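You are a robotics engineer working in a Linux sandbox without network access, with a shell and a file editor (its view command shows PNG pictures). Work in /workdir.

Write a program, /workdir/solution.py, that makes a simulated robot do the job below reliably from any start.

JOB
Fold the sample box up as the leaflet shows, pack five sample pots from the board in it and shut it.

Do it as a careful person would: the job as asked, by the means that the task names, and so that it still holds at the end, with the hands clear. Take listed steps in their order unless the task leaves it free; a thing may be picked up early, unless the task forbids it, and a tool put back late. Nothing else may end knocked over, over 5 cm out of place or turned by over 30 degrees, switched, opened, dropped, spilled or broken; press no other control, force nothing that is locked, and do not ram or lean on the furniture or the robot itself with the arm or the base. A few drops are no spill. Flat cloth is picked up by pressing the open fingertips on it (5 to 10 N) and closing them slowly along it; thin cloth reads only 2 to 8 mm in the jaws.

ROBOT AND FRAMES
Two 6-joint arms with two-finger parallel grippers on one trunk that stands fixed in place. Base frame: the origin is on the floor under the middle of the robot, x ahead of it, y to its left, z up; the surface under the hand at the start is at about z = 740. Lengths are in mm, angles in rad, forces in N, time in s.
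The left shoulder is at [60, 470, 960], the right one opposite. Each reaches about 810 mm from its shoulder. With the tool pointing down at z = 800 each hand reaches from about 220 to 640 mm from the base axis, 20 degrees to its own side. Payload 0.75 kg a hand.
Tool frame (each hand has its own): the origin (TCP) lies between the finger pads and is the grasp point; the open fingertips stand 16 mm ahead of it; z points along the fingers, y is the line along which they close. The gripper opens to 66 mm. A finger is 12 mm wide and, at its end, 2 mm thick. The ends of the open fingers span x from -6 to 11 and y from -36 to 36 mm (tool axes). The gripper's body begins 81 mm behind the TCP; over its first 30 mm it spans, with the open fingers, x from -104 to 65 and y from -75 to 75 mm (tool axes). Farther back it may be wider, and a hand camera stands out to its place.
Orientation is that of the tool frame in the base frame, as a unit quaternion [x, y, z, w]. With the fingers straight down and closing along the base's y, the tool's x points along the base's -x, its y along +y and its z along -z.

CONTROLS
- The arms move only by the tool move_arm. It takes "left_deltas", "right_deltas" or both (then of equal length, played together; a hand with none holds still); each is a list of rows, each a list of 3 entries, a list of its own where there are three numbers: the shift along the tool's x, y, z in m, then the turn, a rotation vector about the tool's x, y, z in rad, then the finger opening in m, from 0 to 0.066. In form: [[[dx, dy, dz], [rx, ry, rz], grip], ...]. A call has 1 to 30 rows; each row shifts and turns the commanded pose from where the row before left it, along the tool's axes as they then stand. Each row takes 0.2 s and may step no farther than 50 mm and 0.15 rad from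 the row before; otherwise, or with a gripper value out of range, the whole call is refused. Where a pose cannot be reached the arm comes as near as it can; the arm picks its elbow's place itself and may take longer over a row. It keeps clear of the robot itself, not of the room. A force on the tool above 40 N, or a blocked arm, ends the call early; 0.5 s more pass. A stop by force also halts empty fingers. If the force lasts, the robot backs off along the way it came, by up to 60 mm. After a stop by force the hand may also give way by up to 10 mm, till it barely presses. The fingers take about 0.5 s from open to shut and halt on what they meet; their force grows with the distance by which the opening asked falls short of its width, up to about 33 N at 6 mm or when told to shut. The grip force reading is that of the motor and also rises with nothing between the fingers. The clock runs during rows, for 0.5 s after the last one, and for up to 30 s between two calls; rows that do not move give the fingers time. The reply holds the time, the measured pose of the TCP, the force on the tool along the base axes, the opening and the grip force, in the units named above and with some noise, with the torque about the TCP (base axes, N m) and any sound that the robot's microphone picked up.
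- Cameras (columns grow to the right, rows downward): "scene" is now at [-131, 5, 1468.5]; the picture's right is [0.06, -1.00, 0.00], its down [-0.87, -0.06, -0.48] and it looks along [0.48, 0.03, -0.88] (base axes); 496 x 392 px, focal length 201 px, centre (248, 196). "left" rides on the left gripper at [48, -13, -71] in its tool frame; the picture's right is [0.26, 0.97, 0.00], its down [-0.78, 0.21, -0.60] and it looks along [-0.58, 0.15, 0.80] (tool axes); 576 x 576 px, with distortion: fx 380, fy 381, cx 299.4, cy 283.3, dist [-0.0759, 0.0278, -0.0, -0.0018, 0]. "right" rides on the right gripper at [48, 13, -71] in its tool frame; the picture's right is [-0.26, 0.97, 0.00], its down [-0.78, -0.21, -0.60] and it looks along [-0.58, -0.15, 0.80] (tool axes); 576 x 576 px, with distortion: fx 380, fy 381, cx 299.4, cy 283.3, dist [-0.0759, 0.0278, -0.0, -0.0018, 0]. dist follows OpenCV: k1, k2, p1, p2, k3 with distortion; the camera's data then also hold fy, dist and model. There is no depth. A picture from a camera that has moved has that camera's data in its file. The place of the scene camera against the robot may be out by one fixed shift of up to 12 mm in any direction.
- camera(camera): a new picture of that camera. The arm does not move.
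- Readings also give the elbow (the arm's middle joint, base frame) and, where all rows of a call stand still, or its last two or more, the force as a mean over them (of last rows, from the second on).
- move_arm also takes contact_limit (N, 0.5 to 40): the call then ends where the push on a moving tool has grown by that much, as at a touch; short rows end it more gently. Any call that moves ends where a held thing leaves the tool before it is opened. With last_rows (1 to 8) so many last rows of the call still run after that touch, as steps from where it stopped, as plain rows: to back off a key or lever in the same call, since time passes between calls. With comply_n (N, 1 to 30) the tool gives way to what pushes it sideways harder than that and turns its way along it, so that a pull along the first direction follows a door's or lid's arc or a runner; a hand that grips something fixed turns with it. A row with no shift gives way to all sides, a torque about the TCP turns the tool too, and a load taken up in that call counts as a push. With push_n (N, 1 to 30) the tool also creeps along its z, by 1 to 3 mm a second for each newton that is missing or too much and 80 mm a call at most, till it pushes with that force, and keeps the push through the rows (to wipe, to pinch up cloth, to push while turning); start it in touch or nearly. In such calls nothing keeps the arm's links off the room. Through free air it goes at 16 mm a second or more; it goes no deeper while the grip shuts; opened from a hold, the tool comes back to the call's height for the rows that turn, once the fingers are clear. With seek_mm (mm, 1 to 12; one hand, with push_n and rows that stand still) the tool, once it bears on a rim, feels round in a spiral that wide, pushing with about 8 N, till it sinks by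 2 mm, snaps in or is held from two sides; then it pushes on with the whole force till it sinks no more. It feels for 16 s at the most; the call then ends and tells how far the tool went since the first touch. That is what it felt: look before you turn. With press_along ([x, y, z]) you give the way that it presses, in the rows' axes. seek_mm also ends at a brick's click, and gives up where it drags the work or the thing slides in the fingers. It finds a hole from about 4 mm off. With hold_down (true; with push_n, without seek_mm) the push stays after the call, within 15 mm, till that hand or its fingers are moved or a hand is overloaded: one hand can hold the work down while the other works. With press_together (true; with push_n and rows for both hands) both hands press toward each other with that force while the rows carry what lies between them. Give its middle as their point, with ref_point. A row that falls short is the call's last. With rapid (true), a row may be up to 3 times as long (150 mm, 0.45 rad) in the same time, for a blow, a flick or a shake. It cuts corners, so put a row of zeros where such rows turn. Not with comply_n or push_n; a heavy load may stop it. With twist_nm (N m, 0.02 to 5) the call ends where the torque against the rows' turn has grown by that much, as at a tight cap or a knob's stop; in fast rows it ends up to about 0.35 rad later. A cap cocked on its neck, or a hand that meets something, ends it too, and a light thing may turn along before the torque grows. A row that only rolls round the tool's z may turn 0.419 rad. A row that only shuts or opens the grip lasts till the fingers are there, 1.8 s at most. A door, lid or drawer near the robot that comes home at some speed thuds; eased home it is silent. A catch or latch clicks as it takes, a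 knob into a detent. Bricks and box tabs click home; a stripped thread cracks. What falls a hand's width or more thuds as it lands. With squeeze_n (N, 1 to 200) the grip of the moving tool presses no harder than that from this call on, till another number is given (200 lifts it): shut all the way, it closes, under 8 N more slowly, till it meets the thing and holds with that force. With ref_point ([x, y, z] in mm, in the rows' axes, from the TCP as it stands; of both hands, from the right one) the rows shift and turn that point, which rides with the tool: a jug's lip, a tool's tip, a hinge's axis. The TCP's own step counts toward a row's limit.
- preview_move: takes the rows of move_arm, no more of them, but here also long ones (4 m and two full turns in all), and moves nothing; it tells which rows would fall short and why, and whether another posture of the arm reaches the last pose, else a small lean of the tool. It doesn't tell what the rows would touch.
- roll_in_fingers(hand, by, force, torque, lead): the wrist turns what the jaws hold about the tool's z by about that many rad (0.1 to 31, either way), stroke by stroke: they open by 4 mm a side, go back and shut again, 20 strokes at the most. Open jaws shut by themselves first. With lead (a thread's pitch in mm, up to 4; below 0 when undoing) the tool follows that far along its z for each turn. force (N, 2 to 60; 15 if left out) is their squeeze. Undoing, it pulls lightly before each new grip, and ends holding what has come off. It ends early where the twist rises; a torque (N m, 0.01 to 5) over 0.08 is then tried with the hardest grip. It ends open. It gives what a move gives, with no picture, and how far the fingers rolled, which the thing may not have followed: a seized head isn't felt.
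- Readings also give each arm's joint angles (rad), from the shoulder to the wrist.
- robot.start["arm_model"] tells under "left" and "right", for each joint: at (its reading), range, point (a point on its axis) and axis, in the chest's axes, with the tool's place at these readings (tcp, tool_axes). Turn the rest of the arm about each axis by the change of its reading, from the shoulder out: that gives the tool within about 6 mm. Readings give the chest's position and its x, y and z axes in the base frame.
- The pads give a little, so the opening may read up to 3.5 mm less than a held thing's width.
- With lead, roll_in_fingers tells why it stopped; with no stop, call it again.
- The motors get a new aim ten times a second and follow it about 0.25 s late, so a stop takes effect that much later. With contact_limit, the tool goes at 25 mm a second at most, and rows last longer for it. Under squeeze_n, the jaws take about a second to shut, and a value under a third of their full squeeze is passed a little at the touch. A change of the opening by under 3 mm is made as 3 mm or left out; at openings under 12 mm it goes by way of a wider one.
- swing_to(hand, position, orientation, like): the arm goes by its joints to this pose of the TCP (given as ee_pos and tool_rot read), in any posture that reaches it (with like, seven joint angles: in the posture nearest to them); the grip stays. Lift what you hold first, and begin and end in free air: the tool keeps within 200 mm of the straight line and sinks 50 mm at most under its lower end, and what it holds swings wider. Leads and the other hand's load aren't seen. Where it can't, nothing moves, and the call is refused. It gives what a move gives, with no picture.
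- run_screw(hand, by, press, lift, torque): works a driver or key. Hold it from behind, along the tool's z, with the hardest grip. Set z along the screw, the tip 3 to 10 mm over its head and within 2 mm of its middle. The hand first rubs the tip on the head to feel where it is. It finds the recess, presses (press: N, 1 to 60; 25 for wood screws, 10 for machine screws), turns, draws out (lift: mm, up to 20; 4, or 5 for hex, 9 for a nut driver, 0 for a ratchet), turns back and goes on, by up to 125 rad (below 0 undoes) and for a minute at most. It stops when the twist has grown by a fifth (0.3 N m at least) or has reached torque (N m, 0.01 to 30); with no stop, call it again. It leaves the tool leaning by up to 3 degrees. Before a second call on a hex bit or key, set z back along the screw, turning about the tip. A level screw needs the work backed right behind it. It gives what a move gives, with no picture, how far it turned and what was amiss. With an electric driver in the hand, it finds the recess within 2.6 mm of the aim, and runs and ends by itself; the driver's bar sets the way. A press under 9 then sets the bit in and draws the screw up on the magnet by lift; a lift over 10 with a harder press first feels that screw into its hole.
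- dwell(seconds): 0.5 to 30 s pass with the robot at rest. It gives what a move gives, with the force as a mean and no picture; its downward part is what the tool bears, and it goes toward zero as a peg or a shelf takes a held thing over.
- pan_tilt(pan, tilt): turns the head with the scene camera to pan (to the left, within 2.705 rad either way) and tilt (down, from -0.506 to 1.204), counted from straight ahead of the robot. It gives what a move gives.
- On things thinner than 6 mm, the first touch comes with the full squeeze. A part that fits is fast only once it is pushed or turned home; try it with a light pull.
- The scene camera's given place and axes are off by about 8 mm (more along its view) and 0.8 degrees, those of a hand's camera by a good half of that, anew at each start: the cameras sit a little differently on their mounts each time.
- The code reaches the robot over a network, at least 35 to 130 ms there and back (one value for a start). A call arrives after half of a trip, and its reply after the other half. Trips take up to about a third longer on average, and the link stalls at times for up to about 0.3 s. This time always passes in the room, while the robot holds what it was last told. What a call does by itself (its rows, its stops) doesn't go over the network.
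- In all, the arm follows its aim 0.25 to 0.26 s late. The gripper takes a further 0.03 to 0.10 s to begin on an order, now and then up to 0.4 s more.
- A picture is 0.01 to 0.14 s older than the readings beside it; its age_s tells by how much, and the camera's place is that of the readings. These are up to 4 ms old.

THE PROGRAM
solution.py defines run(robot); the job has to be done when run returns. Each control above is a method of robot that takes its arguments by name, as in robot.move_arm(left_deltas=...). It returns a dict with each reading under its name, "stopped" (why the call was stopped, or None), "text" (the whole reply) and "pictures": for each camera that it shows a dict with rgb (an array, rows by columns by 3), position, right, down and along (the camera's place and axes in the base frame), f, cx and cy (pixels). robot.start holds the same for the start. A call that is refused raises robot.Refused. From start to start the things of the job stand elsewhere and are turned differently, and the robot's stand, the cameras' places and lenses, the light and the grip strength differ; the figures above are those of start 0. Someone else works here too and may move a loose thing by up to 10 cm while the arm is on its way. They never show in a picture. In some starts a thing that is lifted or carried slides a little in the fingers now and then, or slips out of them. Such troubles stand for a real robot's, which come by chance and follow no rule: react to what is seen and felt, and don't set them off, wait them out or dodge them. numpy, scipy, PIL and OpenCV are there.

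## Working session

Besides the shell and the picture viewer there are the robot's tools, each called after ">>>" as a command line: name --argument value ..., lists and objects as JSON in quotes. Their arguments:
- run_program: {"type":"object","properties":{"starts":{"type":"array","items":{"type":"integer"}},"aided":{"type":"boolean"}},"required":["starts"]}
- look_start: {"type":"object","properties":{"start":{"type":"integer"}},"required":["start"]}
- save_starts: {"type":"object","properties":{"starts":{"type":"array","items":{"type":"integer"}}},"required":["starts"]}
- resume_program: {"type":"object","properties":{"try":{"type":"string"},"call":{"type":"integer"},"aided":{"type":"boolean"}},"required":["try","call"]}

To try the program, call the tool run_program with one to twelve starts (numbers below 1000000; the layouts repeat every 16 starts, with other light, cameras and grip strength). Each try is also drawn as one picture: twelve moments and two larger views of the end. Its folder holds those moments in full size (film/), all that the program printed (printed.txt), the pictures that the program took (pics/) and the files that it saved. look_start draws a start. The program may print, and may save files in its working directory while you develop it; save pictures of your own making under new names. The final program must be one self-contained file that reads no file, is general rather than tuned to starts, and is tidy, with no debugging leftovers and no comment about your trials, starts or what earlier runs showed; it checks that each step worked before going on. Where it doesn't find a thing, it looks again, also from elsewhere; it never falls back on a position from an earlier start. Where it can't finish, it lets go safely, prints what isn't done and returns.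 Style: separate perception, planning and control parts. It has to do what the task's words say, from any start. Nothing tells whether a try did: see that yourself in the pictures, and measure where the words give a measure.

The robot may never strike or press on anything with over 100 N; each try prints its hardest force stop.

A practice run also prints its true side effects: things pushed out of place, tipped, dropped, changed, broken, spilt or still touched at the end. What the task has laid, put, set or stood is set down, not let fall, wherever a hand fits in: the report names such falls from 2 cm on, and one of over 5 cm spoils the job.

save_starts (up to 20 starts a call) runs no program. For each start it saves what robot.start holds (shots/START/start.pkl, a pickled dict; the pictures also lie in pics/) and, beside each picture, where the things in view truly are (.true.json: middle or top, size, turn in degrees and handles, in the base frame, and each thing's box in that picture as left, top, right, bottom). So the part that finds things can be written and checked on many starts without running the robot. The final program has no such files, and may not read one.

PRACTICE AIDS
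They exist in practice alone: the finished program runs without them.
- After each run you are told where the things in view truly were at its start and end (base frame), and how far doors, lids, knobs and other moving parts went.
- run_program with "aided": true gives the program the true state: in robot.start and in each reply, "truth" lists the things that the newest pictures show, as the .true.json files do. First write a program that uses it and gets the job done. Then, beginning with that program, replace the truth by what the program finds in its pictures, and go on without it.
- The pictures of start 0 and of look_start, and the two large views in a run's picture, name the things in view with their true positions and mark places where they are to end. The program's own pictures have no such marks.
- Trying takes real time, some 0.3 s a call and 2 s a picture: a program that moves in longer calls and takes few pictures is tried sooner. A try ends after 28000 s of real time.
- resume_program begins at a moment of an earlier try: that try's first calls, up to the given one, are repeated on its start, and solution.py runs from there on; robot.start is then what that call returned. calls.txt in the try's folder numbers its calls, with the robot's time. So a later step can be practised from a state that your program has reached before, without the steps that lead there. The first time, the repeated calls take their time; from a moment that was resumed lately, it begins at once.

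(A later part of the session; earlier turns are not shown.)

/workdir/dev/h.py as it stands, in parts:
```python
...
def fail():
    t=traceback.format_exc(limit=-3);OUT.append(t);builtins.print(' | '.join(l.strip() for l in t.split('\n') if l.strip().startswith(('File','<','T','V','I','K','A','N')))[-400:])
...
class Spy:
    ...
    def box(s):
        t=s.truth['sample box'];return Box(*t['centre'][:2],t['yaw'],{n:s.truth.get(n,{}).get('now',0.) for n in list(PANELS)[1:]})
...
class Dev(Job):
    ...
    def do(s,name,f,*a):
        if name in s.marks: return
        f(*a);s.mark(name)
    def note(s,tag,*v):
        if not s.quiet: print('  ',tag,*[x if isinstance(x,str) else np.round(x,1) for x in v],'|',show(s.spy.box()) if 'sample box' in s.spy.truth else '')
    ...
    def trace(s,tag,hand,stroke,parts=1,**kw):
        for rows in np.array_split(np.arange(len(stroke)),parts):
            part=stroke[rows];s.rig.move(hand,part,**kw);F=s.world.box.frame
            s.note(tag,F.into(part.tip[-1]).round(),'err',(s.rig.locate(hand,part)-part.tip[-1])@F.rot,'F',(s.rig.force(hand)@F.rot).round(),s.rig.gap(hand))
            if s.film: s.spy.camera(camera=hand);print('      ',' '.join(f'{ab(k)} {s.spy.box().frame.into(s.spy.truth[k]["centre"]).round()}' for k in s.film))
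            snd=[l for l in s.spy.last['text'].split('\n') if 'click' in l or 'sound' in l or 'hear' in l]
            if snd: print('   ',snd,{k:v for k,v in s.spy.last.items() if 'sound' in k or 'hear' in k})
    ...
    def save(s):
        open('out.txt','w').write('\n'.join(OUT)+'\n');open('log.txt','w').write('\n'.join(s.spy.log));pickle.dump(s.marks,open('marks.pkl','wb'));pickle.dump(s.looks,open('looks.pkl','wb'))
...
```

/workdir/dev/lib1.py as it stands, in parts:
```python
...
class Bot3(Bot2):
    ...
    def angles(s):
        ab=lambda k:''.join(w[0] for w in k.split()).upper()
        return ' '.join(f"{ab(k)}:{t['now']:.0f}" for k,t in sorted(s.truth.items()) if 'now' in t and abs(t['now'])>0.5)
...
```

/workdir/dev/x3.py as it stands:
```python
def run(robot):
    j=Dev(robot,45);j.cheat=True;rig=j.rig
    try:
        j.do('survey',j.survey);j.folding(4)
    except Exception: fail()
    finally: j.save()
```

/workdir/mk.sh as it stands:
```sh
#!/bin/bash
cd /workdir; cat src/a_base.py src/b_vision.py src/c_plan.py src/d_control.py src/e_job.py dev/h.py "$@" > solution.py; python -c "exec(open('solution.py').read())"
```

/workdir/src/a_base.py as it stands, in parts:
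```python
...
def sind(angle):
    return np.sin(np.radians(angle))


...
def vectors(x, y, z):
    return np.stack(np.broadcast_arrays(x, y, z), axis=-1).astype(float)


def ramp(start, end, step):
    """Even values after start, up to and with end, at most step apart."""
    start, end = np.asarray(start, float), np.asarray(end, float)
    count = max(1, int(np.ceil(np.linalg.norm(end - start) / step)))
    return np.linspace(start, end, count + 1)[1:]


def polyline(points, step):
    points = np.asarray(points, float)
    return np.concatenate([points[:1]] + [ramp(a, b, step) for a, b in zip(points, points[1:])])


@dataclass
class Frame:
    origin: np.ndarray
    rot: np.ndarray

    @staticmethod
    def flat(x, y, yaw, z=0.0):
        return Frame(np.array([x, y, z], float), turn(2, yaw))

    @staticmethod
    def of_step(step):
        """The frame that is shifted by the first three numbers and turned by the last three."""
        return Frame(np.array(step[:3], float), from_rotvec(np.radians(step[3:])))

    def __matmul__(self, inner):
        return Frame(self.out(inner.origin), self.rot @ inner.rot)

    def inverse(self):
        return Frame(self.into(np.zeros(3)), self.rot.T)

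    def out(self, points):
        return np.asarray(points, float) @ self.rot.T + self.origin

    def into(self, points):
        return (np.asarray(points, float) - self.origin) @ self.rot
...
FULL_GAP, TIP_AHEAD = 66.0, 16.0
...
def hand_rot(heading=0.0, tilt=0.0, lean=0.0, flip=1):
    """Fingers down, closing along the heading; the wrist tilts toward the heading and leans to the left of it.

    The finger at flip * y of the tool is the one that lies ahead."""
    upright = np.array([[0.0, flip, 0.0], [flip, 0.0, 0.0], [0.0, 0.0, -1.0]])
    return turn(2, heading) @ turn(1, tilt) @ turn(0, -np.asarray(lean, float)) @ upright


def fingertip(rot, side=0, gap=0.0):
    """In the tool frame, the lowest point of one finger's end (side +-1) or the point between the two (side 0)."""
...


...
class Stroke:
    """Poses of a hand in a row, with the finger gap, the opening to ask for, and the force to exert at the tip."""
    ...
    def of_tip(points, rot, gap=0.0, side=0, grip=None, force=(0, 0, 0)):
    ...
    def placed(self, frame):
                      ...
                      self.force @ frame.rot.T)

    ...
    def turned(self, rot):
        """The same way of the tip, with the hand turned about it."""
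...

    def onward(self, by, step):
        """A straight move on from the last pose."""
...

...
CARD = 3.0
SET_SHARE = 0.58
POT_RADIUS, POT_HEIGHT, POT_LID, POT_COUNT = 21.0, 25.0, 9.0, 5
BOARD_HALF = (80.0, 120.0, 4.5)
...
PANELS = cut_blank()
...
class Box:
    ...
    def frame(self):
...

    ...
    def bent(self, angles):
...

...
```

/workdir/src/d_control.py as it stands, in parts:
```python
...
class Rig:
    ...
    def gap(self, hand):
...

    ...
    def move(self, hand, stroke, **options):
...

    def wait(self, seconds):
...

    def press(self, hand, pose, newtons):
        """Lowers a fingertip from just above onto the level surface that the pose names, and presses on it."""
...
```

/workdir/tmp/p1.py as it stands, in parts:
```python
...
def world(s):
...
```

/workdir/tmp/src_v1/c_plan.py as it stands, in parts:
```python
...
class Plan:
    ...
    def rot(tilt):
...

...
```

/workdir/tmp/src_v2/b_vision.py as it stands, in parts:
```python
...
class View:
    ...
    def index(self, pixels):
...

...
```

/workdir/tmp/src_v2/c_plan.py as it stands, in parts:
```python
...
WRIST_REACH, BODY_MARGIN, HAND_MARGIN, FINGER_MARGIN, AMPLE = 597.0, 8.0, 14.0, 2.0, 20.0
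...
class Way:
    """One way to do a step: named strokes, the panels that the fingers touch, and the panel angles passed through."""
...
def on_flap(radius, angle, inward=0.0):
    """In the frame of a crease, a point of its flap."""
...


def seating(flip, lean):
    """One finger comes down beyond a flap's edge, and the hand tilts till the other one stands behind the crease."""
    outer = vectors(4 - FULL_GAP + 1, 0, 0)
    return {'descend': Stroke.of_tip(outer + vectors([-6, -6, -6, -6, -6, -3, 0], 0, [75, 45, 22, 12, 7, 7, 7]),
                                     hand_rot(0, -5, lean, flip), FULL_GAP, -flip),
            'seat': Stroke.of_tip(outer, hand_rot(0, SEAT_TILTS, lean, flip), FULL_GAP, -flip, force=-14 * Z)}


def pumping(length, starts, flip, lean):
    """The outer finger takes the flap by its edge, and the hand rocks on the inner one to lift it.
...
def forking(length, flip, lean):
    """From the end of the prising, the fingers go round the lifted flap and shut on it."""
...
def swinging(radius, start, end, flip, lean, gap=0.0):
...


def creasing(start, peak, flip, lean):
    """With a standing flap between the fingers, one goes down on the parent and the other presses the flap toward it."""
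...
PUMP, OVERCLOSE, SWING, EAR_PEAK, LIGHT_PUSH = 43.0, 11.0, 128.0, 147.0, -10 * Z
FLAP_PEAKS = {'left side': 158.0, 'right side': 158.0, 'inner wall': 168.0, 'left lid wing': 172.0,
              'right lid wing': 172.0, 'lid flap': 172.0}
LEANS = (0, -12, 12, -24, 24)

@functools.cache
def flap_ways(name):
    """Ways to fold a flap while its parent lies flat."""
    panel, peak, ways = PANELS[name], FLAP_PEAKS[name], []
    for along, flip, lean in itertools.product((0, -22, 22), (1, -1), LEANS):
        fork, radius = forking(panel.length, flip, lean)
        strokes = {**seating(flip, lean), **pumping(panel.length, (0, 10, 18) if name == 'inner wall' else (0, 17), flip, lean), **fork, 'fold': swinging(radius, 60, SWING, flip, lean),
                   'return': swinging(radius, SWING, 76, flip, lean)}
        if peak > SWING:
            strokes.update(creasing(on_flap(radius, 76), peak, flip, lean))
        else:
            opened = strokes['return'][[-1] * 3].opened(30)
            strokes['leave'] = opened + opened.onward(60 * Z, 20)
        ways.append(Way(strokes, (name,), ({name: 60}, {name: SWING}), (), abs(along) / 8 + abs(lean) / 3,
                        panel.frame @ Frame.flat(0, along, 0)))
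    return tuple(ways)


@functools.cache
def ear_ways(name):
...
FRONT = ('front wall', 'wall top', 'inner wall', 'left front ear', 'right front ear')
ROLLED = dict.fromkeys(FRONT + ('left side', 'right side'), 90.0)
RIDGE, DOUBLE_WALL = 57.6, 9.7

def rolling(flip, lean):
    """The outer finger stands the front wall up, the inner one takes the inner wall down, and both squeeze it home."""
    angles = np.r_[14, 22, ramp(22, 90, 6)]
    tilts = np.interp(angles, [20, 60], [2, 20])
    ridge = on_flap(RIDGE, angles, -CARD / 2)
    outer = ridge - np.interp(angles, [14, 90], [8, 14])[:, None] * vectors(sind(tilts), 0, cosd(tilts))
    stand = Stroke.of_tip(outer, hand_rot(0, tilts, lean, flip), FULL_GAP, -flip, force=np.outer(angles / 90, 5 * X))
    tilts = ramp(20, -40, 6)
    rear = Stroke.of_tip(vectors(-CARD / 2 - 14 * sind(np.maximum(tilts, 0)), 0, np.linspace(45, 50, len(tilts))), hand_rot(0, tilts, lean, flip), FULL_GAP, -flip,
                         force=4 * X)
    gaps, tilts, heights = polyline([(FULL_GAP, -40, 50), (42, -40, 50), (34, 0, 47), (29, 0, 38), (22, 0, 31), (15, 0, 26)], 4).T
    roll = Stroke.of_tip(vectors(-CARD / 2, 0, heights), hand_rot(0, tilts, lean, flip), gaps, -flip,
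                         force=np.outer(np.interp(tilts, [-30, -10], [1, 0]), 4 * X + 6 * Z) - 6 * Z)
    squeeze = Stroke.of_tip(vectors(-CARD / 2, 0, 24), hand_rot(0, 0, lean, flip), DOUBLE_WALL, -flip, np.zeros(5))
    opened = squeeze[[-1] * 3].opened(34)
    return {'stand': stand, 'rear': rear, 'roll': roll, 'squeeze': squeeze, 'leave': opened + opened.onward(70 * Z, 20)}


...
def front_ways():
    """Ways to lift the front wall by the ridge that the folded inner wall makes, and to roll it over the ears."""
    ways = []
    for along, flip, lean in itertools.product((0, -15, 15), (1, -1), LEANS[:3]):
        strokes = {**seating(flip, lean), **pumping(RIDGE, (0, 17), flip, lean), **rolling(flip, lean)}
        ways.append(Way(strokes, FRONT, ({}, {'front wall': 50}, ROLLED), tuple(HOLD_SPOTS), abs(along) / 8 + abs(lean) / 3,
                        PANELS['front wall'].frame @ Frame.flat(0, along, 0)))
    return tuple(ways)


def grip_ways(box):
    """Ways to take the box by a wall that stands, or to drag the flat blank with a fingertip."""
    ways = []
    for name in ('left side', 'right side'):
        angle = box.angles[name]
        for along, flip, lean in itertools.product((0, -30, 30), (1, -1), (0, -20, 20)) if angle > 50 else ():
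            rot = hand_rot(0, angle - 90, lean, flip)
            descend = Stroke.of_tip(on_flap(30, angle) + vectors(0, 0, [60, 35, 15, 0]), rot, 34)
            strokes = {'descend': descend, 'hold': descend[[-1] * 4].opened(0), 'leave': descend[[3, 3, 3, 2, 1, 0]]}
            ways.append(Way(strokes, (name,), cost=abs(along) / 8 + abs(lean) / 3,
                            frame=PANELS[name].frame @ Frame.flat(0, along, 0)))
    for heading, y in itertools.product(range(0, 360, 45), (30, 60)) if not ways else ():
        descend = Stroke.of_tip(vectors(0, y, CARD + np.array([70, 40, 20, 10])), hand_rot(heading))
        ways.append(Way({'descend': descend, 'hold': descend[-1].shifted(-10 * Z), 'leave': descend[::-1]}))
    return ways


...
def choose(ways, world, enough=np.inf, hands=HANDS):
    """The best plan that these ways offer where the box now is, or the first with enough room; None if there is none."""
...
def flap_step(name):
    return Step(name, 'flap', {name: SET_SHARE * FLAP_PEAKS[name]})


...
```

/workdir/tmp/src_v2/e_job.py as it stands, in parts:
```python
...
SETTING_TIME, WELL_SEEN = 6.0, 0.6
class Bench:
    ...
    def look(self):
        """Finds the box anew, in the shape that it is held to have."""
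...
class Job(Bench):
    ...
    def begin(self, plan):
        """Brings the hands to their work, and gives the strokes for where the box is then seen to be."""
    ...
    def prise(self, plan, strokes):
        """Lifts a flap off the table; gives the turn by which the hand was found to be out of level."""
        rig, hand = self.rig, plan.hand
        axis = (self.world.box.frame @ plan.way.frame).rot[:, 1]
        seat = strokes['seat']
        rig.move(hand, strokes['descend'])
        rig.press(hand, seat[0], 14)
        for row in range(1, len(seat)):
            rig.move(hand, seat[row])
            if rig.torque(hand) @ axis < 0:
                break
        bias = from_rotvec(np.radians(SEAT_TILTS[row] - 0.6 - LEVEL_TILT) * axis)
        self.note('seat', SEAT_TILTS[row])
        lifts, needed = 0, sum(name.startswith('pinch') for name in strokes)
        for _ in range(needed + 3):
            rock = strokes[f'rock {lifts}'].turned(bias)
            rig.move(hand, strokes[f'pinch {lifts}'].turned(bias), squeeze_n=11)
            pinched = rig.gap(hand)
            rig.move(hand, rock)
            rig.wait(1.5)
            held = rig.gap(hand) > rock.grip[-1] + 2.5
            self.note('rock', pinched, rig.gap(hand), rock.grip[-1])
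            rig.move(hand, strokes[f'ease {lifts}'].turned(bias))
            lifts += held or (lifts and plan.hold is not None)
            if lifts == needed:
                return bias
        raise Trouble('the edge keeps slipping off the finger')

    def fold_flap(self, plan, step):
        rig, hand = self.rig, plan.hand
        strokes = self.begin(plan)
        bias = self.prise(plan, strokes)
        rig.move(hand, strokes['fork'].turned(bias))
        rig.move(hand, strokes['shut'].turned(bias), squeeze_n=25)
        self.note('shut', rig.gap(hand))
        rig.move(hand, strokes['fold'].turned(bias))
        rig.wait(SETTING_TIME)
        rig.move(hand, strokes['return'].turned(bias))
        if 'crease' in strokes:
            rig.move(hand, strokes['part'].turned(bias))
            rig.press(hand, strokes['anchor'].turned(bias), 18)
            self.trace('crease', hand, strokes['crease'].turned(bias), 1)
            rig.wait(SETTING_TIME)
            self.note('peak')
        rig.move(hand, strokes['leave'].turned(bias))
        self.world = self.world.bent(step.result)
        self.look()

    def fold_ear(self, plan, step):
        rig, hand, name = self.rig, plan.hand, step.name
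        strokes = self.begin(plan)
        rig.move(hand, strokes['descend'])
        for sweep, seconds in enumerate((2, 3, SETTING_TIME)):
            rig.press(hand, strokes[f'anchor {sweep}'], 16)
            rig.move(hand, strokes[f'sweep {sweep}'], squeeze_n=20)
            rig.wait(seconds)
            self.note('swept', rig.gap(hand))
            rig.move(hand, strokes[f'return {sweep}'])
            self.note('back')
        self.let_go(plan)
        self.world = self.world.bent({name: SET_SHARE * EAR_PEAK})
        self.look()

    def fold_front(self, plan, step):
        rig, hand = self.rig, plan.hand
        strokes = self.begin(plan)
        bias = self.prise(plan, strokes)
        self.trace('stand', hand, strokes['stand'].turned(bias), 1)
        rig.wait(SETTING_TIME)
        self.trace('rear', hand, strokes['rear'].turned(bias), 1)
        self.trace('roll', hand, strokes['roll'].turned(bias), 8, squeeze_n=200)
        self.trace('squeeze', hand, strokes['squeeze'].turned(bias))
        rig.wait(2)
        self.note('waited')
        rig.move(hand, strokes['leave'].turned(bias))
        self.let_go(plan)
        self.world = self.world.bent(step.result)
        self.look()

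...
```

```bash
cd /workdir; python - <<'E'
p='src/c_plan.py';s=open(p).read()
old=s[s.index("def grip_ways(box):"):s.index("    for heading, y in itertools.product(range(0, 360, 45)")]
new='''@functools.cache
def wall_ways(name, angle=80.0):
    """Ways to take hold of a side wall that stands at about this angle, and to leave it upright."""
    ways = []
    for along, flip, lean in itertools.product((0, -30, 30), (1, -1), (0, -20, 20)):
        descend = Stroke.of_tip(on_flap(30, angle) + vectors(0, 0, [60, 35, 15, 0]), hand_rot(0, angle - 90, lean, flip), 40)
        upright = swinging(30, angle, 90 if angle == 90 else 97, flip, lean)
        opened = upright[[-1] * 3].opened(34)
        strokes = {'descend': descend, 'hold': descend[[-1] * 4].opened(0),
                   'leave': upright + upright[[-1] * 3] + opened + opened.onward(60 * Z, 20)}
        ways.append(Way(strokes, (name,), cost=abs(along) / 8 + abs(lean) / 3, frame=PANELS[name].frame @ Frame.flat(0, along, 0)))
    return tuple(ways)


def grip_ways(box):
    """Ways to take the box by a wall that stands, or to drag the flat blank with a fingertip."""
    angle = 90.0 if box.angles['front wall'] > 50 else 80.0
    ways = [way for name in SIDES if box.angles[name] > 50 for way in wall_ways(name, angle)]
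'''
s=s.replace(old,new)
s=s.replace("ROLLED = dict.fromkeys(FRONT + ('left side', 'right side'), 90.0)","SIDES = ('left side', 'right side')\nROLLED = dict.fromkeys(FRONT + SIDES, 90.0)")
old=s[s.index("@dataclass\nclass Step:"):]
new='''@dataclass
class Step:
    """A step of the folding: its name and kind, its panel, and the angles at which it leaves the panels."""
    name: str
    kind: str
    panel: str
    result: dict

    @property
    def ways(self):
        return {'flap': flap_ways, 'ear': ear_ways, 'wall': wall_ways, 'front': lambda panel: front_ways()}[self.kind](self.panel)


def flap_step(name, angle):
    return Step(name, 'flap', name, {name: angle})


FOLDING = [[flap_step(name, 86.0) for name in SIDES],
           [Step(name, 'ear', name, {name: 85.0, PANELS[name].parent: 77.0}) for name in PANELS if 'ear' in name],
           [flap_step('inner wall', 92.0)],
           [Step(f'{name} upright', 'wall', name, {name: 85.0}) for name in SIDES],
           [Step('front wall', 'front', 'front wall', ROLLED)],
           [flap_step(name, 98.0) for name in ('left lid wing', 'right lid wing', 'lid flap')]]
'''
s=s.replace(old,new)
s=s.replace("SET_SHARE * ","")
open(p,'w').write(s)
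p='src/a_base.py';s=open(p).read();s=s.replace("SET_SHARE = 0.58\n","");open(p,'w').write(s)
p='src/e_job.py';s=open(p).read()
s=s.replace("self.world = self.world.bent({name: SET_SHARE * EAR_PEAK})","self.world = self.world.bent(step.result)")
s=s.replace("rig, hand, name = self.rig, plan.hand, step.name","rig, hand = self.rig, plan.hand")
s=s.replace('''    def fold_front(self''','''    def fold_wall(self, plan, step):
        rig, hand = self.rig, plan.hand
        strokes = self.begin(plan)
        rig.move(hand, strokes['descend'] + strokes['hold'], squeeze_n=25)
        self.note('held', rig.gap(hand))
        rig.move(hand, strokes['leave'])
        self.world = self.world.bent(step.result)
        self.look()

    def fold_front(self''')
open(p,'w').write(s)
E
sed -i 's/Dev(robot,45)/Dev(robot)/; s/folding(4)/folding(5)/' dev/x3.py; ./mk.sh dev/x3.py
```

```text
(no output)
```

>>> resume_program --try "047_start7" --call 227 --aided true

```text
start 7: the program ran to its end; ended at 745 s after 63 calls; force stops 0; side effects: none; picture: runs/048_start7/film.png
truly, at the start (base frame, mm): sample box middle [404.0, 277.0, 741.0], turned -96.0 degrees; sample pot middle [378.0, 3.0, 761.0], turned -148.0 degrees; sample box inside top [405.0, 277.0, 743.0], turned -96.0 degrees; sample pot middle [453.0, -127.0, 761.0], turned -97.0 degrees; sample pot middle [453.0, -37.0, 761.0], turned -114.0 degrees; sample pot middle [528.0, -77.0, 761.0], turned -80.0 degrees; sample pot middle [378.0, -87.0, 761.0], turned -131.0 degrees; sample box front wall middle [305.0, 288.0, 741.0], turned to -0.0 degrees (shut 90.0, open 0.0); sample box wall top middle [278.0, 291.0, 741.0], turned to -0.0 degrees (shut 90.0, open 0.0); sample box right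 side middle [389.0, 151.0, 741.0], turned to 0.0 degrees (shut 90.0, open 0.0); sample box inner wall middle [251.0, 294.0, 741.0], turned to -0.0 degrees (shut 90.0, open 0.0); sample box right front ear middle [290.0, 163.0, 741.0], turned to -0.0 degrees (shut 90.0, open 0.0); sample box back wall middle [502.0, 266.0, 741.0], turned to -0.0 degrees (shut 90.0, open 0.0); sample box left side middle [418.0, 402.0, 741.0], turned to 0.0 degrees (shut 90.0, open 0.0); sample box left front ear middle [318.0, 413.0, 741.0], turned to -0.0 degrees (shut 90.0, open 0.0); sample box right back ear middle [487.0, 140.0, 741.0], turned to 0.0 degrees (shut 90.0, open 0.0)
truly, at the end (base frame, mm): sample box middle [465.0, 334.0, 742.0], turned -167.0 degrees; sample pot middle [378.0, 3.0, 761.0], turned -148.0 degrees; sample box inside top [465.0, 332.0, 743.0], turned -167.0 degrees; sample pot middle [453.0, -127.0, 761.0], turned -97.0 degrees; sample pot middle [453.0, -37.0, 761.0], turned -114.0 degrees; sample pot middle [528.0, -77.0, 761.0], turned -80.0 degrees; sample pot middle [378.0, -87.0, 761.0], turned -131.0 degrees; sample box inner wall middle [446.0, 414.0, 793.0], turned to 92.4 degrees (shut 90.0, open 0.0); sample box wall top middle [440.0, 436.0, 784.0], turned to 20.4 degrees (shut 90.0, open 0.0); sample box left front ear middle [520.0, 422.0, 768.0], turned to 84.7 degrees (shut 90.0, open 0.0); sample box front wall middle [444.0, 420.0, 761.0], turned to 52.2 degrees (shut 90.0, open 0.0); sample box right front ear middle [375.0, 388.0, 768.0], turned to 85.2 degrees (shut 90.0, open 0.0); sample box left side middle [565.0, 358.0, 766.0], turned to 85.9 degrees (shut 90.0, open 0.0); sample box right side middle [364.0, 310.0, 766.0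], turned to 85.2 degrees (shut 90.0, open 0.0); sample box left back ear middle [555.0, 281.0, 768.0], turned to 86.5 degrees (shut 90.0, open 0.0); sample box right back ear middle [408.0, 244.0, 768.0], turned to 82.9 degrees (shut 90.0, open 0.0)
truly, parts that move: sample box front wall turns from 90 (shut) to 0 (open) degrees: -0 at the start, -0.1 to 90.6 on the way, 52.2 at the end; sample box wall top turns from 90 (shut) to 0 (open) degrees: -0 at the start, -0.3 to 42.9 on the way, 20.4 at the end; sample box right side turns from 90 (shut) to 0 (open) degrees: 0 at the start, 0 to 143.3 on the way, 85.2 at the end; sample box inner wall turns from 90 (shut) to 0 (open) degrees: -0 at the start, -0 to 155.1 on the way, 92.4 at the end; sample box right front ear turns from 90 (shut) to 0 (open) degrees: -0 at the start, -15.3 to 144.5 on the way, 85.2 at the end; sample box back wall turns from 90 (shut) to 0 (open) degrees: -0 at the start, -0.1 to 0.2 on the way, -0.1 at the end; sample box left side turns from 90 (shut) to 0 (open) degrees: 0 at the start, 0 to 144.7 on the way, 85.9 at the end; sample box left front ear turns from 90 (shut) to 0 (open) degrees: -0 at the start, -19 to 144 on the way, 84.7 at the end
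```

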